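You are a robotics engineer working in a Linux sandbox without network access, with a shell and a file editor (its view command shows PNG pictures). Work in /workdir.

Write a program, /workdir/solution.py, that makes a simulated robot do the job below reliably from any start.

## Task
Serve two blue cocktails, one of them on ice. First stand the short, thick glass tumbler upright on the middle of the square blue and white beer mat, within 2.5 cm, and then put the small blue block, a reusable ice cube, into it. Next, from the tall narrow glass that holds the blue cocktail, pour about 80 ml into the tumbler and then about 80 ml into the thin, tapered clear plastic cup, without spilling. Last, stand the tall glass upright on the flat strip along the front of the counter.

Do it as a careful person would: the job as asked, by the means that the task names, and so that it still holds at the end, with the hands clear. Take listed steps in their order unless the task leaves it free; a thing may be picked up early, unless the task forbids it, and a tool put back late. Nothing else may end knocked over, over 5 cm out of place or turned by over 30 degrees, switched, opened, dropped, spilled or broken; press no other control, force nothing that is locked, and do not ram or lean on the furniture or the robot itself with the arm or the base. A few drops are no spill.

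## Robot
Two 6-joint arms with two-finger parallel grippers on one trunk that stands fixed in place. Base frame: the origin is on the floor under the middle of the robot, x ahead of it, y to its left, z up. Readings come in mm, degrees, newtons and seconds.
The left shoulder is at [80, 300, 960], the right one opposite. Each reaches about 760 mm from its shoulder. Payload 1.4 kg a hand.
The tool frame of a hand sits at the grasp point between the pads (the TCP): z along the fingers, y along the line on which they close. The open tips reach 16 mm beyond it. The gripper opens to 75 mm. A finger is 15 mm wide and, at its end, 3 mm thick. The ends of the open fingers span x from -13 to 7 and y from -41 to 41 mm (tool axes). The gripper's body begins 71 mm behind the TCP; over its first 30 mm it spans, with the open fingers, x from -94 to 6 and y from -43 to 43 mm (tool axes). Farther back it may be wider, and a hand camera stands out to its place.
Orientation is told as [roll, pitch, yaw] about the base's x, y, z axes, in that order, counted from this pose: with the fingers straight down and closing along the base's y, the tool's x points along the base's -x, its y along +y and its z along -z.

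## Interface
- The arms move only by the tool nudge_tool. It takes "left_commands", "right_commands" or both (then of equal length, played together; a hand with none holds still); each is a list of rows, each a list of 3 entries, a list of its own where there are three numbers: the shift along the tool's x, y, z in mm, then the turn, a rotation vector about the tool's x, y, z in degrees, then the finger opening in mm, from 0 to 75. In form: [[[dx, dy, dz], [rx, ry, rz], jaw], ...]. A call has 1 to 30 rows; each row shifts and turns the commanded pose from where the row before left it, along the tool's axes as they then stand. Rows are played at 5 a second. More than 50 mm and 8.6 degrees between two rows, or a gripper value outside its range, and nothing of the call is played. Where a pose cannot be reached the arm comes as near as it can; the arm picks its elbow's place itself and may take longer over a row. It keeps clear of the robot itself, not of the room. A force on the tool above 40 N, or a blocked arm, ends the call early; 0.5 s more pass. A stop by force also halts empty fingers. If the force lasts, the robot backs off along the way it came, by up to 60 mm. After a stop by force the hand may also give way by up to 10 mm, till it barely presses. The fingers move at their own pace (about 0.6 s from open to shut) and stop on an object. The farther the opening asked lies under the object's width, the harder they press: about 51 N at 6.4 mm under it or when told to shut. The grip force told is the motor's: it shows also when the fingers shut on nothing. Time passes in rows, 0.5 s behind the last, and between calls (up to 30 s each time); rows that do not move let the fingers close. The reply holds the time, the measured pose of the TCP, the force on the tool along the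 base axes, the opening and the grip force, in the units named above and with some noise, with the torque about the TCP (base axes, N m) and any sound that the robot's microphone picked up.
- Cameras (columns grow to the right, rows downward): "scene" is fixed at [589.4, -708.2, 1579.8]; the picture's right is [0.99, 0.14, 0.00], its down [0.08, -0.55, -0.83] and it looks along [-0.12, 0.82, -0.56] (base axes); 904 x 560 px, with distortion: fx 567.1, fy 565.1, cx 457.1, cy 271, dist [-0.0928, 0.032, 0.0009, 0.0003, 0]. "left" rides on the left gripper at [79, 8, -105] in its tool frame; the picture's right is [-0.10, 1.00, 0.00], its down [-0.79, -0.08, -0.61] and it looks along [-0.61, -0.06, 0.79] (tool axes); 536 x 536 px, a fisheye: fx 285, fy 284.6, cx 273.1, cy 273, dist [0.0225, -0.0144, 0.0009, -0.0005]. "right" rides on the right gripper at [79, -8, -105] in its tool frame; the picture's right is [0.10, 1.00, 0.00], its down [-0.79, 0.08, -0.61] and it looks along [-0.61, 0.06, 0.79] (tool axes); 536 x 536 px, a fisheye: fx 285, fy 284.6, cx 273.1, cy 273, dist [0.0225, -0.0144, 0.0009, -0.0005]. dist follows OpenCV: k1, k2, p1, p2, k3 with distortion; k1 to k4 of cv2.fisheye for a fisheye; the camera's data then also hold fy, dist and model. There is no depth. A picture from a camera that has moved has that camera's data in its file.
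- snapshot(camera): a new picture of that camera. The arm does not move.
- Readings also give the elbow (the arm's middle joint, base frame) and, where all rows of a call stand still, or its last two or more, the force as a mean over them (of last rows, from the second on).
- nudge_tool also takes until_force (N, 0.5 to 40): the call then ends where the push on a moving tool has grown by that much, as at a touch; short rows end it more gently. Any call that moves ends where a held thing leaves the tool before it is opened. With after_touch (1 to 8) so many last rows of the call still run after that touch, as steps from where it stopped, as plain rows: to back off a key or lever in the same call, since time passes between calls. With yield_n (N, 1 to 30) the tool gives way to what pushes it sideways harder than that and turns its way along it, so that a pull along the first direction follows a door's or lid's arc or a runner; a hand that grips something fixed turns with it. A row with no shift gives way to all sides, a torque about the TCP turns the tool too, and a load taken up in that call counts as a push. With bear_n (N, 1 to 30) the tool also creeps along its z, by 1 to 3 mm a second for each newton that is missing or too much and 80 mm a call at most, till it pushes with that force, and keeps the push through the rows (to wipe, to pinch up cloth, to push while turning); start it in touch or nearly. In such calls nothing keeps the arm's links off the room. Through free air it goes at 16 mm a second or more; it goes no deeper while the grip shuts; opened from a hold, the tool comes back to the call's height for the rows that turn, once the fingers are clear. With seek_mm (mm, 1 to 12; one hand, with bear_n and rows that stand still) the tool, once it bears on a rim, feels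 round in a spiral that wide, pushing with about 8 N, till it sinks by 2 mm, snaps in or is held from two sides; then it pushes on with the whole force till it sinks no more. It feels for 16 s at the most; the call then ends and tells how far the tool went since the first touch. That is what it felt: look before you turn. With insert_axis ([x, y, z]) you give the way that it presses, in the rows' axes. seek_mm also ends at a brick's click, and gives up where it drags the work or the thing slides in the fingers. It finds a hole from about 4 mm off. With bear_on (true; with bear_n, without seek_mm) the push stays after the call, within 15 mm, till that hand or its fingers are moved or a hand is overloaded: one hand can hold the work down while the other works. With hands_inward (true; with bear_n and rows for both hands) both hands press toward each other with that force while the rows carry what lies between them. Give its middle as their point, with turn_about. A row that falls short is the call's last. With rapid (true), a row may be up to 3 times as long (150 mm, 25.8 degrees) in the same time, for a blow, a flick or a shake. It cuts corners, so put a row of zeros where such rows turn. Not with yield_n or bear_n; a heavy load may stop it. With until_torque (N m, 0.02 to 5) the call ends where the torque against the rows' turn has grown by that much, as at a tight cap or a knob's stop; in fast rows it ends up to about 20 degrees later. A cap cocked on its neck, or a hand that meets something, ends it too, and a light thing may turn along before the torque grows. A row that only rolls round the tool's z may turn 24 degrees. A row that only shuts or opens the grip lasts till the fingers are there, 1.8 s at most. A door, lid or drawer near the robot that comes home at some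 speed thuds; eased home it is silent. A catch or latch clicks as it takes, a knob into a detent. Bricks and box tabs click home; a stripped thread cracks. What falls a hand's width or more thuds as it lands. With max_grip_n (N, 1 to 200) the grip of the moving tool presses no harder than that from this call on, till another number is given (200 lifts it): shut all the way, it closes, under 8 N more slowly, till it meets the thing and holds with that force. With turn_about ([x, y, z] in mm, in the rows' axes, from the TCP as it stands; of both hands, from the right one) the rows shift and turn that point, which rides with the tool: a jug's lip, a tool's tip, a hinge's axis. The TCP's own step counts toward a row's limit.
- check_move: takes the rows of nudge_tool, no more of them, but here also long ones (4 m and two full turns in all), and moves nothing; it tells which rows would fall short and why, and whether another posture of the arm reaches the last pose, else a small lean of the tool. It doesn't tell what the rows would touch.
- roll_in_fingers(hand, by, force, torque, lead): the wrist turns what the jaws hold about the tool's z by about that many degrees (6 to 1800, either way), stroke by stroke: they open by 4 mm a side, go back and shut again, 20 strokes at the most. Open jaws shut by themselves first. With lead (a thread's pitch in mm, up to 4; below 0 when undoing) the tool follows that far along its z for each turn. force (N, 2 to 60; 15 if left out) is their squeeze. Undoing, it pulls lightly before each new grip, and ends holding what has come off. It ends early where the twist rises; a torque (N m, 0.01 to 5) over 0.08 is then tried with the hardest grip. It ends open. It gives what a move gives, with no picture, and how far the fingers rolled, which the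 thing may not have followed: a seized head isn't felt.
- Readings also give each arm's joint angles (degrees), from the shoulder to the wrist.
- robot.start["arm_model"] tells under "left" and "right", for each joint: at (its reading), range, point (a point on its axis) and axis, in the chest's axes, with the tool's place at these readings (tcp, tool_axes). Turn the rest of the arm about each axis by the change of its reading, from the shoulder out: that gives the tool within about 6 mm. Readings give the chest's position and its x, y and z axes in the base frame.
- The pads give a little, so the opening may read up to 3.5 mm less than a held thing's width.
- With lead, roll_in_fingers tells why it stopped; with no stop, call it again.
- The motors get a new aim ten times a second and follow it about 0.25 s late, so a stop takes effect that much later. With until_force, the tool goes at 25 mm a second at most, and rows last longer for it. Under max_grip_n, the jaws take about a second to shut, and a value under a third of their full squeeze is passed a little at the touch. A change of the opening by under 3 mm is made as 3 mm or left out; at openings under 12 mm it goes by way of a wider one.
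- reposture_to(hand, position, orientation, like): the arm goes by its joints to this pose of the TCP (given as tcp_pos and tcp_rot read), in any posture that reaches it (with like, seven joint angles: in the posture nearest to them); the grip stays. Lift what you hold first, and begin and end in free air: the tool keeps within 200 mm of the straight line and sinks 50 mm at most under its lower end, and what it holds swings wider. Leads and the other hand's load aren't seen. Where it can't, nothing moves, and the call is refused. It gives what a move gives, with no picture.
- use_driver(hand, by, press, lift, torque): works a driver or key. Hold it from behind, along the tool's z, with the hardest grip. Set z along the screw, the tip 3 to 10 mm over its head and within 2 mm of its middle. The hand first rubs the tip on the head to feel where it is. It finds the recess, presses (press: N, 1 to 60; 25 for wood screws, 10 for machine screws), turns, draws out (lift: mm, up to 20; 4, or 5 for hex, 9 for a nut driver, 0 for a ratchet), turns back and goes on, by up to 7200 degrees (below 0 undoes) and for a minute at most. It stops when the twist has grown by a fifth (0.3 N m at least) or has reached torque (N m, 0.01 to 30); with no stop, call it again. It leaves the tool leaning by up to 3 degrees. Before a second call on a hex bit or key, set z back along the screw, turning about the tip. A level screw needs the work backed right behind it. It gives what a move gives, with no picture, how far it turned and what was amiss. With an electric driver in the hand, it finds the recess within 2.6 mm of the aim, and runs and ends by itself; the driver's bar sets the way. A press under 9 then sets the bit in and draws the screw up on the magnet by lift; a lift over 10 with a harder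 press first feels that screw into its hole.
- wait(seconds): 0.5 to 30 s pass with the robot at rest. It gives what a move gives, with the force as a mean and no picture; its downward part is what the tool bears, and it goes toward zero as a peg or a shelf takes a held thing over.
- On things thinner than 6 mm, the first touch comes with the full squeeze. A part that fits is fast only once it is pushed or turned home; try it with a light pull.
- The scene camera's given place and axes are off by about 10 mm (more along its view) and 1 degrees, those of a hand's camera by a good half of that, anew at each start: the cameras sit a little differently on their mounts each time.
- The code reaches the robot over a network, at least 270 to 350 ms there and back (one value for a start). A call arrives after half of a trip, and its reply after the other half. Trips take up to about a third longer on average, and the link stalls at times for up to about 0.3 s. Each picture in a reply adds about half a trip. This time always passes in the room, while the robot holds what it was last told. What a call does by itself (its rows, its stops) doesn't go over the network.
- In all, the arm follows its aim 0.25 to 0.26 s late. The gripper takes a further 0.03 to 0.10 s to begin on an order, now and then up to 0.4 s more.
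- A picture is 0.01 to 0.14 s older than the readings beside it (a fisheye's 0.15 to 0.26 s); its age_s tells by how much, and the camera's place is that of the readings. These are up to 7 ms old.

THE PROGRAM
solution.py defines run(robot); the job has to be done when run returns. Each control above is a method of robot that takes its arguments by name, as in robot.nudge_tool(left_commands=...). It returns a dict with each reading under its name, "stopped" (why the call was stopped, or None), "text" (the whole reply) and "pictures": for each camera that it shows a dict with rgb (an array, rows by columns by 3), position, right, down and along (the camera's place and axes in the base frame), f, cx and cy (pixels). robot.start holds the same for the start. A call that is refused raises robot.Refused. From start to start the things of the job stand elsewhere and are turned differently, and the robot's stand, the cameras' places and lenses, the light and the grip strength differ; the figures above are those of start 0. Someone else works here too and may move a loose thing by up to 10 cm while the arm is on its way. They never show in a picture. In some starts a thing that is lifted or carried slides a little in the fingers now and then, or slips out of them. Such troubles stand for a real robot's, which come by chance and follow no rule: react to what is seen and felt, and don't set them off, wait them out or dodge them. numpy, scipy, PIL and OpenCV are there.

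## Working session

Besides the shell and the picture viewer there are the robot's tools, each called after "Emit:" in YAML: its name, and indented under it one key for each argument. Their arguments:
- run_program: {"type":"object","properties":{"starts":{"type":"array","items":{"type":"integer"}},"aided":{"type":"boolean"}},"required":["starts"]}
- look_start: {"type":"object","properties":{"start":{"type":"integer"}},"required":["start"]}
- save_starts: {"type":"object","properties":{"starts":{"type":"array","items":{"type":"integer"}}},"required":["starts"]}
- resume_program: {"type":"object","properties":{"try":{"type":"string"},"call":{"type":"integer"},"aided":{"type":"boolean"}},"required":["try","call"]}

Start 0 reads:
time: 0.0
left_tcp_pos: [306.1, 301.8, 884.6]
left_tcp_rot: [0.2, -0.1, -0.1]
left_contact_force: [-0.7, 0.4, -0.8]
left_torque: [0.03, -0.02, -0.01]
left_grip_width: 75.0
left_gripper_force: 0.1
left_joint angles: [-0.2, 7.9, 0.0, 118.4, 53.6, 90.2, -0.3]
left_elbow: [116.0, 300.2, 1221.0]
right_tcp_pos: [306.3, -300.3, 884.4]
right_tcp_rot: [0.3, -0.2, 0.0]
right_contact_force: [-0.1, -0.7, 0.2]
right_torque: [-0.01, -0.01, 0.0]
right_grip_width: 75.0
right_gripper_force: 0.0
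right_joint angles: [-0.3, 8.0, 0.0, 118.3, 53.5, 89.7, -0.2]
right_elbow: [117.1, -300.0, 1221.3]
chest position: [-0.1, -0.0, 960.1]
chest axes: [[1.0, 0.0, 0.0], [0.0, 1.0, 0.0], [0.0, 0.0, 1.0]]
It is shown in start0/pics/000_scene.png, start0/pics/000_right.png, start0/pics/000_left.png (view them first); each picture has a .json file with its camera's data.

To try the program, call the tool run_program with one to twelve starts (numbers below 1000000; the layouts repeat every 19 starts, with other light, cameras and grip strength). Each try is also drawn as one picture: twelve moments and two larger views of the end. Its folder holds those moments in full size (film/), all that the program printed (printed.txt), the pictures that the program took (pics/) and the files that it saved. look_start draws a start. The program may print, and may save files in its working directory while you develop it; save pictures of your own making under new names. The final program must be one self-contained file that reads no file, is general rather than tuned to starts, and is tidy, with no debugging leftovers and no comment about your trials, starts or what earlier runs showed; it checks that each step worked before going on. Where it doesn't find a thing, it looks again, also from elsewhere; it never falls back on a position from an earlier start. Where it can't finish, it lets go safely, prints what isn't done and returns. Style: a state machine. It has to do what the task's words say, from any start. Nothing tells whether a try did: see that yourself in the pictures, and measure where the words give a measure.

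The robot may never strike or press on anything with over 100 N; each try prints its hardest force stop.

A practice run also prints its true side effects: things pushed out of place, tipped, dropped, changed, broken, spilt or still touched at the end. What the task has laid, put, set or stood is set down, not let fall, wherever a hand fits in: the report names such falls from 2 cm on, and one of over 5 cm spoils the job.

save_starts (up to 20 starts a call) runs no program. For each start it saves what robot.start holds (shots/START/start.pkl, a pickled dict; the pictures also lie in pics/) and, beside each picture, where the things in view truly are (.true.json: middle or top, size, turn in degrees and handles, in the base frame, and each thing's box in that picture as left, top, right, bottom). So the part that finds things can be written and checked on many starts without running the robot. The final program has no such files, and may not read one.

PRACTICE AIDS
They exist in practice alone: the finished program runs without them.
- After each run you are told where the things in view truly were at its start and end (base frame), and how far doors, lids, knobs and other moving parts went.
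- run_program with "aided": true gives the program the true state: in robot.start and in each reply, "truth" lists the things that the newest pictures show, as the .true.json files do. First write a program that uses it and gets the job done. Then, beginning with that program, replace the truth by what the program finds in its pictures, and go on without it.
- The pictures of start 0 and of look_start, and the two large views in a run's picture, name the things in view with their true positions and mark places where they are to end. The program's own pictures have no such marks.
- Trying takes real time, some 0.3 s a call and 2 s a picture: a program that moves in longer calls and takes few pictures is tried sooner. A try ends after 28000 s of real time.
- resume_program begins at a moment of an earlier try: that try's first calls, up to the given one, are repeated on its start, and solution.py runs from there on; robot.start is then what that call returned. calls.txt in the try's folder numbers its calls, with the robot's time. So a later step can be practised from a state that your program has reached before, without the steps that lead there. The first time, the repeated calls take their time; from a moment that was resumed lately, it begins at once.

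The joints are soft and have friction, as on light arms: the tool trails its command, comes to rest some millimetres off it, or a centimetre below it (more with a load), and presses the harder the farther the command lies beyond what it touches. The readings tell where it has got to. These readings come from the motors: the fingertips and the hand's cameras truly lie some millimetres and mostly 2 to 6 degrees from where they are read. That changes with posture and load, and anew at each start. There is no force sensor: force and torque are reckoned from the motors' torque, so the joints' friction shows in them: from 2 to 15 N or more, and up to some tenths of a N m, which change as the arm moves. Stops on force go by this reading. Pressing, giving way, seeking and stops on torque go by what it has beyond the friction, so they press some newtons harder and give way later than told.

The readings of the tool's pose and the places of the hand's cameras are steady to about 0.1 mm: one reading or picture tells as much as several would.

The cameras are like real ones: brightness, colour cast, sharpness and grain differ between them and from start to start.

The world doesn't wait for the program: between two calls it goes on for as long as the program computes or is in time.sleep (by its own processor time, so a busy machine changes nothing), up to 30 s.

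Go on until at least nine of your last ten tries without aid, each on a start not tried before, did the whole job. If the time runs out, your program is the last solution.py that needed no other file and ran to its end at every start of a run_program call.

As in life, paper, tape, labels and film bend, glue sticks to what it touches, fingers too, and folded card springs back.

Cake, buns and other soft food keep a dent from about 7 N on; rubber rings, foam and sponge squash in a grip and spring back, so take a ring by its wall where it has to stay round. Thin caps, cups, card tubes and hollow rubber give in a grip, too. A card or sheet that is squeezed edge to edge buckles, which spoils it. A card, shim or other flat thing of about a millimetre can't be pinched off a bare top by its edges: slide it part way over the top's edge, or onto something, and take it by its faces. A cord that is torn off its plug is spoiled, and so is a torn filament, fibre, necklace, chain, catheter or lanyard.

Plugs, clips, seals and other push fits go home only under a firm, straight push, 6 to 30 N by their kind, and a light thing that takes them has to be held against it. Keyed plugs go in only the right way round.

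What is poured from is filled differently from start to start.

```bash
cd /workdir; ls -laR . | head -50; cat start0/pics/*.json; nproc; free -g; python3 -c "import cv2, scipy, numpy; print(cv2.__version__, scipy.__version__, numpy.__version__)"; pip list 2>/dev/null
```

```text
.:
total 16
drwxr-xr-x  4 agent agent 4096 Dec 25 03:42 .
drwxr-xr-x 22 root  root  4096 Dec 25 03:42 ..
drwxr-xr-x  2 agent agent 4096 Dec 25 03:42 pics
drwxr-xr-x  3 agent agent 4096 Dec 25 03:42 start0

./pics:
total 8
drwxr-xr-x 2 agent agent 4096 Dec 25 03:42 .
drwxr-xr-x 4 agent agent 4096 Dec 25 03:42 ..

./start0:
total 12
drwxr-xr-x 3 agent agent 4096 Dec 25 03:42 .
drwxr-xr-x 4 agent agent 4096 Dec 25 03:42 ..
drwxr-xr-x 2 agent agent 4096 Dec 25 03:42 pics

./start0/pics:
total 1368
drwxr-xr-x 2 agent agent   4096 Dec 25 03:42 .
drwxr-xr-x 3 agent agent   4096 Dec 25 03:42 ..
-rw-r--r-- 1 agent agent    273 Jan  1  1970 000_left.json
-rw-r--r-- 1 agent agent 329115 Jan  1  1970 000_left.png
-rw-r--r-- 1 agent agent    273 Jan  1  1970 000_right.json
-rw-r--r-- 1 agent agent 305877 Jan  1  1970 000_right.png
-rw-r--r-- 1 agent agent    270 Jan  1  1970 000_scene.json
-rw-r--r-- 1 agent agent 738718 Jan  1  1970 000_scene.png
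{"position": [227.0, 310.3, 988.9], "right": [0.0986, 0.9951, 0.0042], "down": [0.7851, -0.0804, 0.6142], "along": [0.6115, -0.0572, -0.7892], "f": 285.0, "cx": 273.1, "cy": 273.0, "fy": 284.6, "dist": [0.0225, -0.0144, 0.0009, -0.0005], "model": "fisheye", "age_s": 0.197}{"position": [227.1, -309.2, 988.7], "right": [-0.0969, 0.9953, 0.0054], "down": [0.7853, 0.0731, 0.6147], "along": [0.6115, 0.0638, -0.7887], "f": 285.0, "cx": 273.1, "cy": 273.0, "fy": 284.6, "dist": [0.0225, -0.0144, 0.0009, -0.0005], "model": "fisheye", "age_s": 0.244}{"position": [589.4, -708.2, 1579.8], "right": [0.99, 0.1414, 0.0], "down": [0.0789, -0.5524, -0.8298], "along": [-0.1173, 0.8215, -0.558], "f": 567.1, "cx": 457.1, "cy": 271.0, "fy": 565.1, "dist": [-0.0928, 0.032, 0.0009, 0.0003, 0], "model": "radial", "age_s": 0.023}2
               total        used        free      shared  buff/cache   available
Mem:               3           0           3           0           0           3
Swap:              0           0           0
4.12.0 1.16.1 2.3.5
```

View /workdir/start0/pics/000_scene.png

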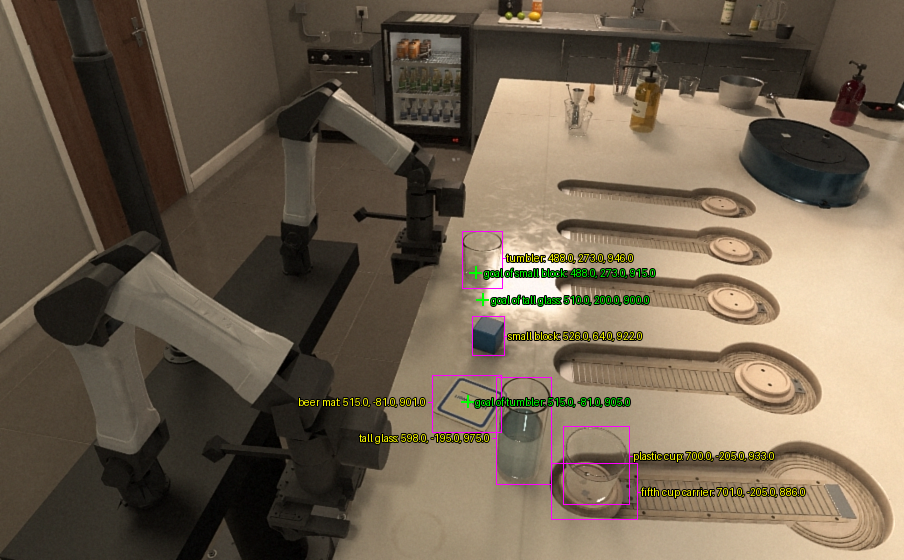

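View /workdir/start0/pics/000_right.png

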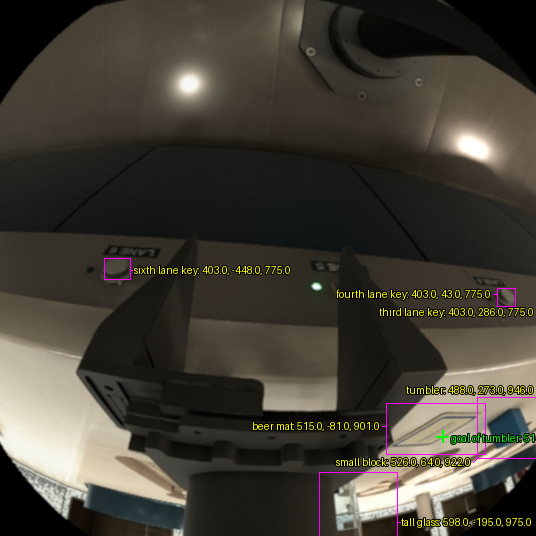

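View /workdir/start0/pics/000_left.png

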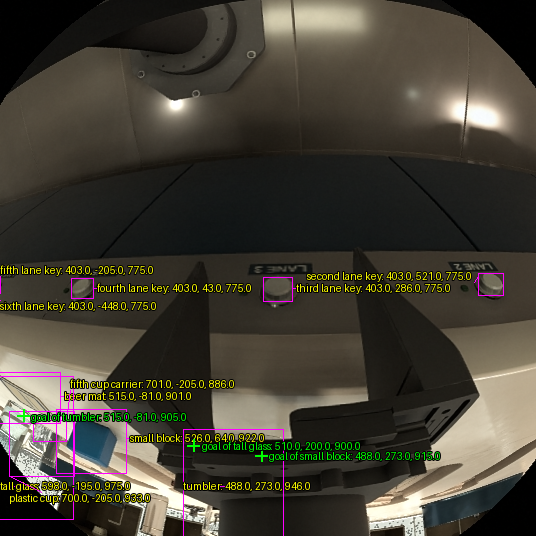

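Emit:
save_starts:
  starts: [0,1,2,3,4,5,6,7,8,9,10,11,12,13,14,15,16,17,18]

```text
shots/0: start.pkl, pics/000_scene.true.json, pics/000_right.true.json, pics/000_left.true.json
shots/1: start.pkl, pics/000_scene.true.json, pics/000_right.true.json, pics/000_left.true.json
shots/2: start.pkl, pics/000_scene.true.json, pics/000_right.true.json, pics/000_left.true.json
shots/3: start.pkl, pics/000_scene.true.json, pics/000_right.true.json, pics/000_left.true.json
shots/4: start.pkl, pics/000_scene.true.json, pics/000_right.true.json, pics/000_left.true.json
shots/5: start.pkl, pics/000_scene.true.json, pics/000_right.true.json, pics/000_left.true.json
shots/6: start.pkl, pics/000_scene.true.json, pics/000_right.true.json, pics/000_left.true.json
shots/7: start.pkl, pics/000_scene.true.json, pics/000_right.true.json, pics/000_left.true.json
shots/8: start.pkl, pics/000_scene.true.json, pics/000_right.true.json, pics/000_left.true.json
shots/9: start.pkl, pics/000_scene.true.json, pics/000_right.true.json, pics/000_left.true.json
shots/10: start.pkl, pics/000_scene.true.json, pics/000_right.true.json, pics/000_left.true.json
shots/11: start.pkl, pics/000_scene.true.json, pics/000_right.true.json, pics/000_left.true.json
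shots/12: start.pkl, pics/000_scene.true.json, pics/000_right.true.json, pics/000_left.true.json
shots/13: start.pkl, pics/000_scene.true.json, pics/000_right.true.json, pics/000_left.true.json
shots/14: start.pkl, pics/000_scene.true.json, pics/000_right.true.json, pics/000_left.true.json
shots/15: start.pkl, pics/000_scene.true.json, pics/000_right.true.json, pics/000_left.true.json
shots/16: start.pkl, pics/000_scene.true.json, pics/000_right.true.json, pics/000_left.true.json
shots/17: start.pkl, pics/000_scene.true.json, pics/000_right.true.json, pics/000_left.true.json
shots/18: start.pkl, pics/000_scene.true.json, pics/000_right.true.json, pics/000_left.true.json
```

```bash
cd /workdir; ls -R shots/0; cat shots/0/pics/000_scene.true.json; echo; python3 -c "
import pickle, numpy as np
d=pickle.load(open('shots/0/start.pkl','rb'))
def show(x,ind=0):
    if isinstance(x,dict):
        for k,v in x.items():
            if isinstance(v,dict):
                print(' '*ind+str(k)+':'); show(v,ind+2)
            elif isinstance(v,np.ndarray): print(' '*ind+str(k), v.shape if v.size>20 else v)
            else: print(' '*ind+str(k), repr(v))
show(d)
"
```

```text
shots/0:
pics
start.pkl

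shots/0/pics:
000_left.json
000_left.png
000_left.true.json
000_right.json
000_right.png
000_right.true.json
000_scene.json
000_scene.png
000_scene.true.json
{"time_s": 0.0, "things": [{"name": "tumbler", "centre": [488.0, 273.0, 946.0], "size": [80.0, 78.0, 92.0], "yaw": -110.0, "tilt": 0, "foot_top_z": [900.0, 992.0], "box": [462, 231, 502, 288]}, {"name": "beer mat", "centre": [515.0, -81.0, 901.0], "size": [94.0, 94.0, 2.0], "yaw": 162.0, "tilt": 0, "foot_top_z": [900.0, 902.0], "box": [432, 375, 501, 432]}, {"name": "small block", "centre": [526.0, 64.0, 922.0], "size": [45.0, 45.0, 45.0], "yaw": 73.0, "tilt": 0, "foot_top_z": [900.0, 945.0], "box": [472, 316, 504, 355]}, {"name": "tall glass", "centre": [598.0, -195.0, 975.0], "size": [64.0, 62.0, 150.0], "yaw": -97.0, "tilt": 0, "foot_top_z": [900.0, 1050.0], "box": [496, 377, 551, 484]}, {"name": "plastic cup", "centre": [700.0, -205.0, 933.0], "size": [82.0, 80.0, 75.0], "yaw": -90.0, "tilt": 0, "foot_top_z": [895.0, 970.0], "box": [563, 426, 629, 504]}, {"name": "counter front strip", "top": [510.0, 200.0, 900.0], "size": [1900.0, 240.0], "yaw": -90.0}, {"name": "third lane key", "centre": [403.0, 286.0, 775.0], "handles": [[398.0, 286.0, 775.0]], "moves": "slides", "axis": [1.0, 0.0, 0.0], "now": -0.0, "shut_open": [0.0, 5.0]}, {"name": "fifth lane key", "centre": [403.0, -205.0, 775.0], "handles": [[398.0, -205.0, 775.0]], "moves": "slides", "axis": [1.0, 0.0, 0.0], "now": -0.0, "shut_open": [0.0, 5.0]}, {"name": "sixth lane key", "centre": [403.0, -448.0, 775.0], "handles": [[398.0, -448.0, 775.0]], "moves": "slides", "axis": [1.0, 0.0, 0.0], "now": -0.0, "shut_open": [0.0, 5.0]}, {"name": "second lane key", "centre": [403.0, 521.0, 775.0], "handles": [[398.0, 521.0, 775.0]], "moves": "slides", "axis": [1.0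, 0.0, 0.0], "now": -0.0, "shut_open": [0.0, 5.0]}, {"name": "fourth lane key", "centre": [403.0, 43.0, 775.0], "handles": [[398.0, 43.0, 775.0]], "moves": "slides", "axis": [1.0, 0.0, 0.0], "now": -0.0, "shut_open": [0.0, 5.0]}, {"name": "fifth cup carrier", "centre": [701.0, -205.0, 886.0], "moves": "slides", "axis": [-1.0, -0.1, 0.0], "now": 334.8, "shut_open": [0.0, 335.0], "box": [551, 463, 637, 519]}]}
stopped None
text 'time: 0.0\nleft_tcp_pos: [306.1, 301.8, 884.6]\nleft_tcp_rot: [0.2, -0.1, -0.1]\nleft_contact_force: [-0.7, 0.4, -0.8]\nleft_torque: [0.03, -0.02, -0.01]\nleft_grip_width: 75.0\nleft_gripper_force: 0.1\nleft_joint angles: [-0.2, 7.9, 0.0, 118.4, 53.6, 90.2, -0.3]\nleft_elbow: [116.0, 300.2, 1221.0]\nright_tcp_pos: [306.3, -300.3, 884.4]\nright_tcp_rot: [0.3, -0.2, 0.0]\nright_contact_force: [-0.1, -0.7, 0.2]\nright_torque: [-0.01, -0.01, 0.0]\nright_grip_width: 75.0\nright_gripper_force: 0.0\nright_joint angles: [-0.3, 8.0, 0.0, 118.3, 53.5, 89.7, -0.2]\nright_elbow: [117.1, -300.0, 1221.3]\nchest position: [-0.1, -0.0, 960.1]\nchest axes: [[1.0, 0.0, 0.0], [0.0, 1.0, 0.0], [0.0, 0.0, 1.0]]'
time 0.0
left_tcp_pos [306.1, 301.8, 884.6]
left_tcp_rot [0.2, -0.1, -0.1]
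left_contact_force [-0.7, 0.4, -0.8]
left_torque [0.03, -0.02, -0.01]
left_grip_width 75.0
left_gripper_force 0.1
left_joint angles [-0.2, 7.9, 0.0, 118.4, 53.6, 90.2, -0.3]
left_elbow [116.0, 300.2, 1221.0]
right_tcp_pos [306.3, -300.3, 884.4]
right_tcp_rot [0.3, -0.2, 0.0]
right_contact_force [-0.1, -0.7, 0.2]
right_torque [-0.01, -0.01, 0.0]
right_grip_width 75.0
right_gripper_force 0.0
right_joint angles [-0.3, 8.0, 0.0, 118.3, 53.5, 89.7, -0.2]
right_elbow [117.1, -300.0, 1221.3]
chest position [-0.1, -0.0, 960.1]
chest axes [[1.0, 0.0, 0.0], [0.0, 1.0, 0.0], [0.0, 0.0, 1.0]]
pictures:
  scene:
    position [ 589.4 -708.2 1579.8]
    right [0.99   0.1414 0.    ]
    down [ 0.0789 -0.5524 -0.8298]
    along [-0.1173  0.8215 -0.558 ]
    f 567.1
    cx 457.1
    cy 271.0
    fy 565.1
    dist [-0.0928  0.032   0.0009  0.0003  0.    ]
    model 'radial'
    age_s 0.023
    rgb (560, 904, 3)
  right:
    position [ 227.1 -309.2  988.7]
    right [-0.0969  0.9953  0.0054]
    down [0.7853 0.0731 0.6147]
    along [ 0.6115  0.0638 -0.7887]
    f 285.0
    cx 273.1
    cy 273.0
    fy 284.6
    dist [ 0.0225 -0.0144  0.0009 -0.0005]
    model 'fisheye'
    age_s 0.244
    rgb (536, 536, 3)
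  left:
    position [227.  310.3 988.9]
    right [0.0986 0.9951 0.0042]
    down [ 0.7851 -0.0804  0.6142]
    along [ 0.6115 -0.0572 -0.7892]
    f 285.0
    cx 273.1
    cy 273.0
    fy 284.6
    dist [ 0.0225 -0.0144  0.0009 -0.0005]
    model 'fisheye'
    age_s 0.197
    rgb (536, 536, 3)
arm_model:
  left:
    at [-0.24, 7.91, 0.0, 118.36, 53.59, 90.2, -0.33]
    range [[-148.0, 173.0], [-88.0, 118.0], [0.0, 0.0], [2.0, 175.0], [-88.0, 88.0], [2.0, 178.0], [-118.0, 118.0]]
    point [[60.0, 300.0, -40.9], [80.0, 300.1, 0.0], [80.0, 300.1, 0.0], [116.3, 300.2, 261.5], [349.4, 301.2, 164.9], [389.0, 301.4, 91.0], [349.6, 301.3, 55.6]]
    axis [[0.0, 0.0, -1.0], [-0.0041, 1.0, 0.0], [0.0, 0.0, 0.0], [-0.0041, 1.0, 0.0], [-0.0041, 1.0, 0.0], [1.0, 0.0041, 0.0026], [-0.0026, -0.0035, 1.0]]
    slides [False, False, False, False, False, False, False]
    tcp [306.0, 301.8, -75.5]
    tool_axes [[-1.0, 0.0016, -0.0026], [0.0016, 1.0, 0.0035], [0.0026, 0.0035, -1.0]]
  right:
    at [-0.28, 7.98, 0.0, 118.32, 53.54, 89.7, -0.24]
    range [[-148.0, 173.0], [-88.0, 118.0], [0.0, 0.0], [2.0, 175.0], [-88.0, 88.0], [2.0, 178.0], [-118.0, 118.0]]
    point [[60.0, -300.0, -40.9], [80.0, -300.1, 0.0], [80.0, -300.1, 0.0], [116.7, -300.3, 261.4], [349.6, -301.4, 164.7], [389.3, -301.6, 90.8], [349.9, -301.2, 55.4]]
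    axis [[0.0, 0.0, 1.0], [0.0049, 1.0, 0.0], [0.0, 0.0, 0.0], [0.0049, 1.0, 0.0], [0.0049, 1.0, 0.0], [-1.0, 0.0049, -0.0027], [0.0027, 0.0052, -1.0]]
    slides [False, False, False, False, False, False, False]
    tcp [306.3, -300.5, -75.7]
    tool_axes [[-1.0, 0.0007, -0.0027], [0.0007, 1.0, 0.0052], [0.0027, 0.0052, -1.0]]
```

```bash
cd /workdir; cat > summ.py <<'E'
import json,pickle,sys
for s in map(int,sys.argv[1:]):
    t=json.load(open(f'shots/{s}/pics/000_scene.true.json'))['things']
    d=pickle.load(open(f'shots/{s}/start.pkl','rb'))
    c=d['pictures']['scene']
    print('==',s,'cam',c['position'],c['along'],c['f'],c['rgb'].shape, 'L',d['left_tcp_pos'],'R',d['right_tcp_pos'],'chest',d['chest position'])
    for x in t:
        if 'key' in x['name']: continue
        print('   ',x['name'],x.get('centre',x.get('top')),x.get('size'),x.get('yaw'),x.get('foot_top_z'),x.get('now'),x.get('axis'))
E
python3 summ.py $(seq 0 18)
python3 -c "
from PIL import Image
for k,rg in enumerate([range(0,6),range(6,12),range(12,19)]):
    rg=list(rg)
    W=Image.new('RGB',(904*2,560*((len(rg)+1)//2)))
    for i,s in enumerate(rg):
        W.paste(Image.open(f'shots/{s}/pics/000_scene.png'),((i%2)*904,(i//2)*560))
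    W.save(f'/tmp/m{k}.png')
"
```

```text
== 0 cam [ 589.4 -708.2 1579.8] [-0.1173  0.8215 -0.558 ] 567.1 (560, 904, 3) L [306.1, 301.8, 884.6] R [306.3, -300.3, 884.4] chest [-0.1, -0.0, 960.1]
    tumbler [488.0, 273.0, 946.0] [80.0, 78.0, 92.0] -110.0 [900.0, 992.0] None None
    beer mat [515.0, -81.0, 901.0] [94.0, 94.0, 2.0] 162.0 [900.0, 902.0] None None
    small block [526.0, 64.0, 922.0] [45.0, 45.0, 45.0] 73.0 [900.0, 945.0] None None
    tall glass [598.0, -195.0, 975.0] [64.0, 62.0, 150.0] -97.0 [900.0, 1050.0] None None
    plastic cup [700.0, -205.0, 933.0] [82.0, 80.0, 75.0] -90.0 [895.0, 970.0] None None
    counter front strip [510.0, 200.0, 900.0] [1900.0, 240.0] -90.0 None None None
    fifth cup carrier [701.0, -205.0, 886.0] None None None 334.8 [-1.0, -0.1, 0.0]
== 1 cam [ 356.9 -563.3 1792.4] [ 0.1735  0.5907 -0.788 ] 590.7 (560, 904, 3) L [307.4, 299.7, 886.0] R [300.2, -243.6, 884.8] chest [0.1, 0.2, 959.9]
    tumbler [538.0, 125.0, 946.0] [80.0, 78.0, 92.0] -54.0 [900.0, 992.0] None None
    beer mat [560.0, -88.0, 901.0] [94.0, 94.0, 2.0] -93.0 [900.0, 902.0] None None
    small block [466.0, -113.0, 922.0] [45.0, 45.0, 45.0] -47.0 [900.0, 945.0] None None
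    tall glass [478.0, -308.0, 975.0] [64.0, 62.0, 150.0] 36.0 [900.0, 1050.0] None None
    plastic cup [700.0, -255.0, 933.0] [82.0, 80.0, 75.0] -90.0 [895.0, 970.0] None None
    counter front strip [510.0, 150.0, 900.0] [1900.0, 240.0] -90.0 None None None
    fifth cup carrier [701.0, -255.0, 886.0] None None None 334.8 [-1.0, -0.1, 0.0]
== 2 cam [ 490.7  730.2 1561. ] [-0.0577 -0.8708 -0.4883] 706.4 (560, 904, 3) L [305.6, 298.4, 885.5] R [306.5, -298.4, 884.2] chest [0.0, 0.1, 960.1]
    tumbler [594.0, -20.0, 946.0] [80.0, 78.0, 92.0] 172.0 [900.0, 992.0] None None
    beer mat [561.0, -169.0, 901.0] [94.0, 94.0, 2.0] -99.0 [900.0, 902.0] None None
    small block [414.0, 22.0, 922.0] [45.0, 45.0, 45.0] 89.0 [900.0, 945.0] None None
    tall glass [466.0, -213.0, 975.0] [64.0, 62.0, 150.0] 96.0 [900.0, 1050.0] None None
    plastic cup [700.0, -305.0, 933.0] [82.0, 80.0, 75.0] -90.0 [895.0, 970.0] None None
    counter front strip [510.0, 100.0, 900.0] [1900.0, 240.0] -90.0 None None None
    fifth cup carrier [701.0, -305.0, 886.0] None None None 334.8 [-1.0, -0.1, 0.0]
== 3 cam [ 634.  -698.6 1747.5] [-0.1185  0.628  -0.7692] 577.6 (560, 904, 3) L [306.1, 300.3, 885.0] R [306.0, -302.5, 884.5] chest [-0.2, 0.0, 960.0]
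    tumbler [580.0, -33.0, 946.0] [80.0, 78.0, 92.0] 65.0 [900.0, 992.0] None None
    beer mat [598.0, -153.0, 901.0] [94.0, 94.0, 2.0] -112.0 [900.0, 902.0] None None
    small block [428.0, -219.0, 922.0] [45.0, 45.0, 45.0] -167.0 [900.0, 945.0] None None
    tall glass [526.0, -380.0, 975.0] [64.0, 62.0, 150.0] 35.0 [900.0, 1050.0] None None
    plastic cup [700.0, -355.0, 933.0] [82.0, 80.0, 75.0] -90.0 [895.0, 970.0] None None
    counter front strip [510.0, 50.0, 900.0] [1900.0, 240.0] -90.0 None None None
    fifth cup carrier [701.0, -355.0, 886.0] None None None 334.8 [-1.0, -0.1, 0.0]
== 4 cam [ 627.3 -752.9 1746.6] [-0.1683  0.6508 -0.7404] 540.0 (560, 904, 3) L [306.8, 300.3, 884.8] R [306.0, -299.6, 884.1] chest [-0.2, 0.0, 959.9]
    tumbler [585.0, 71.0, 946.0] [80.0, 78.0, 92.0] -19.0 [900.0, 992.0] None None
    beer mat [480.0, -211.0, 901.0] [94.0, 94.0, 2.0] 4.0 [900.0, 902.0] None None
    small block [543.0, -113.0, 922.0] [45.0, 45.0, 45.0] -67.0 [900.0, 945.0] None None
    tall glass [566.0, -443.0, 975.0] [64.0, 62.0, 150.0] -123.0 [900.0, 1050.0] None None
    plastic cup [700.0, -255.0, 933.0] [82.0, 80.0, 75.0] -90.0 [895.0, 970.0] None None
    counter front strip [510.0, 150.0, 900.0] [1900.0, 240.0] -90.0 None None None
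    fifth cup carrier [701.0, -255.0, 886.0] None None None 334.8 [-1.0, -0.1, 0.0]
== 5 cam [ 832.4 -523.8 1862.1] [-0.346   0.3847 -0.8557] 509.5 (560, 904, 3) L [307.1, 300.8, 885.3] R [307.2, -302.1, 884.5] chest [0.1, 0.1, 960.1]
    tumbler [589.0, 22.0, 946.0] [80.0, 78.0, 92.0] 175.0 [900.0, 992.0] None None
    beer mat [449.0, -241.0, 901.0] [94.0, 94.0, 2.0] 87.0 [900.0, 902.0] None None
    small block [454.0, -112.0, 922.0] [45.0, 45.0, 45.0] -47.0 [900.0, 945.0] None None
    tall glass [621.0, -466.0, 975.0] [64.0, 62.0, 150.0] 131.0 [900.0, 1050.0] None None
    plastic cup [700.0, -305.0, 933.0] [82.0, 80.0, 75.0] -90.0 [895.0, 970.0] None None
    counter front strip [510.0, 100.0, 900.0] [1900.0, 240.0] -90.0 None None None
    fifth cup carrier [701.0, -305.0, 886.0] None None None 334.8 [-1.0, -0.1, 0.0]
== 6 cam [ 655.2 -568.5 1741.9] [-0.1626  0.6507 -0.7417] 545.3 (560, 904, 3) L [306.7, 298.6, 884.5] R [308.0, -301.3, 883.9] chest [0.1, 0.1, 960.0]
    tumbler [580.0, 238.0, 946.0] [80.0, 78.0, 92.0] -51.0 [900.0, 992.0] None None
    beer mat [621.0, -45.0, 901.0] [94.0, 94.0, 2.0] 125.0 [900.0, 902.0] None None
    small block [460.0, 74.0, 922.0] [45.0, 45.0, 45.0] 81.0 [900.0, 945.0] None None
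    tall glass [505.0, -168.0, 975.0] [64.0, 62.0, 150.0] 85.0 [900.0, 1050.0] None None
    plastic cup [700.0, -205.0, 933.0] [82.0, 80.0, 75.0] -90.0 [895.0, 970.0] None None
    counter front strip [510.0, 200.0, 900.0] [1900.0, 240.0] -90.0 None None None
    fifth cup carrier [701.0, -205.0, 886.0] None None None 334.8 [-1.0, -0.1, 0.0]
== 7 cam [ 392.  -539.8 1779.9] [ 0.1325  0.6269 -0.7677] 560.4 (560, 904, 3) L [306.0, 301.9, 885.0] R [306.8, -300.3, 884.5] chest [-0.0, 0.0, 960.0]
    tumbler [541.0, 225.0, 946.0] [80.0, 78.0, 92.0] 121.0 [900.0, 992.0] None None
    beer mat [491.0, -47.0, 901.0] [94.0, 94.0, 2.0] -142.0 [900.0, 902.0] None None
    small block [433.0, 148.0, 922.0] [45.0, 45.0, 45.0] 81.0 [900.0, 945.0] None None
    tall glass [508.0, -268.0, 975.0] [64.0, 62.0, 150.0] -146.0 [900.0, 1050.0] None None
    plastic cup [700.0, -205.0, 933.0] [82.0, 80.0, 75.0] -90.0 [895.0, 970.0] None None
    counter front strip [510.0, 200.0, 900.0] [1900.0, 240.0] -90.0 None None None
    fifth cup carrier [701.0, -205.0, 886.0] None None None 334.8 [-1.0, -0.1, 0.0]
== 8 cam [ 358.4 -507.6 1847.7] [ 0.1783  0.5794 -0.7953] 564.1 (560, 904, 3) L [289.4, 376.0, 885.9] R [307.2, -298.9, 884.7] chest [0.1, -0.0, 960.0]
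    tumbler [507.0, 293.0, 946.0] [80.0, 78.0, 92.0] -108.0 [900.0, 992.0] None None
    beer mat [625.0, 74.0, 901.0] [94.0, 94.0, 2.0] -111.0 [900.0, 902.0] None None
    small block [405.0, 222.0, 922.0] [45.0, 45.0, 45.0] -81.0 [900.0, 945.0] None None
    tall glass [517.0, -165.0, 975.0] [64.0, 62.0, 150.0] 86.0 [900.0, 1050.0] None None
    plastic cup [700.0, -305.0, 933.0] [82.0, 80.0, 75.0] -90.0 [895.0, 970.0] None None
    counter front strip [510.0, 100.0, 900.0] [1900.0, 240.0] -90.0 None None None
    fifth cup carrier [701.0, -305.0, 886.0] None None None 334.8 [-1.0, -0.1, 0.0]
== 9 cam [ 854.5 -490.8 1715.6] [-0.4201  0.4939 -0.7613] 484.6 (560, 904, 3) L [305.9, 300.1, 884.6] R [305.9, -298.7, 884.3] chest [-0.1, 0.2, 960.0]
    tumbler [498.0, 126.0, 946.0] [80.0, 78.0, 92.0] 1.0 [900.0, 992.0] None None
    beer mat [528.0, -72.0, 901.0] [94.0, 94.0, 2.0] -103.0 [900.0, 902.0] None None
    small block [513.0, 22.0, 922.0] [45.0, 45.0, 45.0] -4.0 [900.0, 945.0] None None
    tall glass [589.0, -229.0, 975.0] [64.0, 62.0, 150.0] 127.0 [900.0, 1050.0] None None
    plastic cup [700.0, -255.0, 933.0] [82.0, 80.0, 75.0] -90.0 [895.0, 970.0] None None
    counter front strip [510.0, 150.0, 900.0] [1900.0, 240.0] -90.0 None None None
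    fifth cup carrier [701.0, -255.0, 886.0] None None None 334.8 [-1.0, -0.1, 0.0]
== 10 cam [ 211.4 -638.7 1666. ] [ 0.3605  0.6439 -0.6749] 482.4 (560, 904, 3) L [305.2, 297.9, 885.8] R [305.9, -300.0, 884.5] chest [-0.1, 0.2, 959.9]
    tumbler [600.0, 243.0, 946.0] [80.0, 78.0, 92.0] -43.0 [900.0, 992.0] None None
    beer mat [543.0, 113.0, 901.0] [94.0, 94.0, 2.0] 174.0 [900.0, 902.0] None None
    small block [436.0, 240.0, 922.0] [45.0, 45.0, 45.0] -60.0 [900.0, 945.0] None None
    tall glass [420.0, -33.0, 975.0] [64.0, 62.0, 150.0] 103.0 [900.0, 1050.0] None None
    plastic cup [700.0, -305.0, 933.0] [82.0, 80.0, 75.0] -90.0 [895.0, 970.0] None None
    counter front strip [510.0, 100.0, 900.0] [1900.0, 240.0] -90.0 None None None
    fifth cup carrier [701.0, -305.0, 886.0] None None None 334.8 [-1.0, -0.1, 0.0]
== 11 cam [ 326.  -738.3 1688.7] [ 0.1144  0.7618 -0.6376] 621.7 (560, 904, 3) L [308.9, 298.1, 1032.8] R [237.0, -462.5, 1034.3] chest [0.0, -0.1, 960.1]
    tumbler [425.0, 164.0, 946.0] [80.0, 78.0, 92.0] 15.0 [900.0, 992.0] None None
    beer mat [579.0, -35.0, 901.0] [94.0, 94.0, 2.0] 162.0 [900.0, 902.0] None None
    small block [425.0, -79.0, 922.0] [45.0, 45.0, 45.0] 69.0 [900.0, 945.0] None None
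    tall glass [552.0, -323.0, 975.0] [64.0, 62.0, 150.0] -142.0 [900.0, 1050.0] None None
    plastic cup [650.0, -155.0, 933.0] [82.0, 80.0, 75.0] -90.0 [895.0, 970.0] None None
    counter front strip [460.0, 250.0, 900.0] [1900.0, 240.0] -90.0 None None None
== 12 cam [ 400.1 -611.2 1711.9] [ 0.1088  0.7072 -0.6986] 592.9 (560, 904, 3) L [305.5, 299.0, 884.9] R [308.4, -299.9, 885.0] chest [-0.1, 0.0, 960.1]
    tumbler [458.0, 192.0, 946.0] [80.0, 78.0, 92.0] -11.0 [900.0, 992.0] None None
    beer mat [497.0, -107.0, 901.0] [94.0, 94.0, 2.0] -93.0 [900.0, 902.0] None None
    small block [454.0, 39.0, 922.0] [45.0, 45.0, 45.0] 146.0 [900.0, 945.0] None None
    tall glass [491.0, -251.0, 975.0] [64.0, 62.0, 150.0] 2.0 [900.0, 1050.0] None None
    plastic cup [700.0, -255.0, 933.0] [82.0, 80.0, 75.0] -90.0 [895.0, 970.0] None None
    counter front strip [510.0, 150.0, 900.0] [1900.0, 240.0] -90.0 None None None
    fifth cup carrier [701.0, -255.0, 886.0] None None None 334.8 [-1.0, -0.1, 0.0]
== 13 cam [ 877.2 -518.6 1657. ] [-0.4445  0.5625 -0.6971] 621.7 (560, 904, 3) L [306.8, 302.2, 884.9] R [306.1, -302.6, 884.5] chest [-0.1, 0.1, 960.0]
    tumbler [594.0, 37.0, 946.0] [80.0, 78.0, 92.0] -84.0 [900.0, 992.0] None None
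    beer mat [457.0, -24.0, 901.0] [94.0, 94.0, 2.0] 165.0 [900.0, 902.0] None None
    small block [427.0, 170.0, 922.0] [45.0, 45.0, 45.0] 88.0 [900.0, 945.0] None None
    tall glass [606.0, -268.0, 975.0] [64.0, 62.0, 150.0] -19.0 [900.0, 1050.0] None None
    plastic cup [700.0, -105.0, 933.0] [82.0, 80.0, 75.0] -90.0 [895.0, 970.0] None None
    counter front strip [510.0, 300.0, 900.0] [1900.0, 240.0] -90.0 None None None
    fifth cup carrier [701.0, -105.0, 886.0] None None None 334.8 [-1.0, -0.1, 0.0]
== 14 cam [ 487.  -562.1 1765.8] [ 0.0111  0.6384 -0.7696] 653.6 (560, 904, 3) L [308.5, 303.0, 885.1] R [307.0, -302.4, 884.7] chest [-0.1, -0.1, 960.1]
    tumbler [604.0, 99.0, 946.0] [80.0, 78.0, 92.0] 27.0 [900.0, 992.0] None None
    beer mat [509.0, -51.0, 901.0] [94.0, 94.0, 2.0] 177.0 [900.0, 902.0] None None
    small block [421.0, 172.0, 922.0] [45.0, 45.0, 45.0] 21.0 [900.0, 945.0] None None
    tall glass [422.0, -181.0, 975.0] [64.0, 62.0, 150.0] 113.0 [900.0, 1050.0] None None
    plastic cup [700.0, -205.0, 933.0] [82.0, 80.0, 75.0] -90.0 [895.0, 970.0] None None
    counter front strip [510.0, 200.0, 900.0] [1900.0, 240.0] -90.0 None None None
    fifth cup carrier [701.0, -205.0, 886.0] None None None 334.8 [-1.0, -0.1, 0.0]
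== 15 cam [ -66.6  640.6 1974.5] [ 0.4076 -0.4835 -0.7746] 706.4 (560, 904, 3) L [305.7, 299.5, 885.1] R [306.0, -301.9, 884.4] chest [-0.0, -0.1, 960.1]
    tumbler [602.0, 187.0, 946.0] [80.0, 78.0, 92.0] 28.0 [900.0, 992.0] None None
    beer mat [597.0, 12.0, 901.0] [94.0, 94.0, 2.0] -176.0 [900.0, 902.0] None None
    small block [476.0, 92.0, 922.0] [45.0, 45.0, 45.0] -26.0 [900.0, 945.0] None None
    tall glass [459.0, -1.0, 975.0] [64.0, 62.0, 150.0] 139.0 [900.0, 1050.0] None None
    plastic cup [700.0, -305.0, 933.0] [82.0, 80.0, 75.0] -90.0 [895.0, 970.0] None None
    counter front strip [510.0, 100.0, 900.0] [1900.0, 240.0] -90.0 None None None
    fifth cup carrier [701.0, -305.0, 886.0] None None None 334.8 [-1.0, -0.1, 0.0]
== 16 cam [ 786.5 -411.9 1788.5] [-0.3713  0.4365 -0.8195] 558.5 (560, 904, 3) L [306.2, 302.6, 884.9] R [306.2, -302.1, 884.3] chest [0.2, -0.0, 959.9]
    tumbler [602.0, 145.0, 946.0] [80.0, 78.0, 92.0] -146.0 [900.0, 992.0] None None
    beer mat [458.0, -142.0, 901.0] [94.0, 94.0, 2.0] -89.0 [900.0, 902.0] None None
    small block [498.0, 82.0, 922.0] [45.0, 45.0, 45.0] 57.0 [900.0, 945.0] None None
    tall glass [600.0, -247.0, 975.0] [64.0, 62.0, 150.0] -127.0 [900.0, 1050.0] None None
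    plastic cup [700.0, -105.0, 933.0] [82.0, 80.0, 75.0] -90.0 [895.0, 970.0] None None
    counter front strip [510.0, 300.0, 900.0] [1900.0, 240.0] -90.0 None None None
    fifth cup carrier [701.0, -105.0, 886.0] None None None 334.8 [-1.0, -0.1, 0.0]
== 17 cam [  83.5  773.3 1953.8] [ 0.2068 -0.6188 -0.7578] 706.4 (560, 904, 3) L [306.2, 300.4, 885.2] R [308.0, -299.8, 884.9] chest [0.0, -0.0, 960.0]
    tumbler [484.0, 73.0, 946.0] [80.0, 78.0, 92.0] -66.0 [900.0, 992.0] None None
    beer mat [435.0, -233.0, 901.0] [94.0, 94.0, 2.0] -106.0 [900.0, 902.0] None None
    small block [461.0, -112.0, 922.0] [45.0, 45.0, 45.0] -123.0 [900.0, 945.0] None None
    tall glass [522.0, -380.0, 975.0] [64.0, 62.0, 150.0] 81.0 [900.0, 1050.0] None None
    plastic cup [700.0, -355.0, 933.0] [82.0, 80.0, 75.0] -90.0 [895.0, 970.0] None None
    counter front strip [510.0, 50.0, 900.0] [1900.0, 240.0] -90.0 None None None
    fifth cup carrier [701.0, -355.0, 886.0] None None None 334.8 [-1.0, -0.1, 0.0]
== 18 cam [ 776.7 -547.2 1746.1] [-0.3167  0.5248 -0.7901] 480.1 (560, 904, 3) L [306.5, 300.3, 884.6] R [308.5, -297.3, 884.4] chest [-0.1, -0.0, 959.9]
    tumbler [485.0, 86.0, 946.0] [80.0, 78.0, 92.0] 155.0 [900.0, 992.0] None None
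    beer mat [596.0, -48.0, 901.0] [94.0, 94.0, 2.0] 105.0 [900.0, 902.0] None None
    small block [426.0, -49.0, 922.0] [45.0, 45.0, 45.0] 56.0 [900.0, 945.0] None None
    tall glass [570.0, -196.0, 975.0] [64.0, 62.0, 150.0] 93.0 [900.0, 1050.0] None None
    plastic cup [700.0, -305.0, 933.0] [82.0, 80.0, 75.0] -90.0 [895.0, 970.0] None None
    counter front strip [510.0, 100.0, 900.0] [1900.0, 240.0] -90.0 None None None
    fifth cup carrier [701.0, -305.0, 886.0] None None None 334.8 [-1.0, -0.1, 0.0]
```

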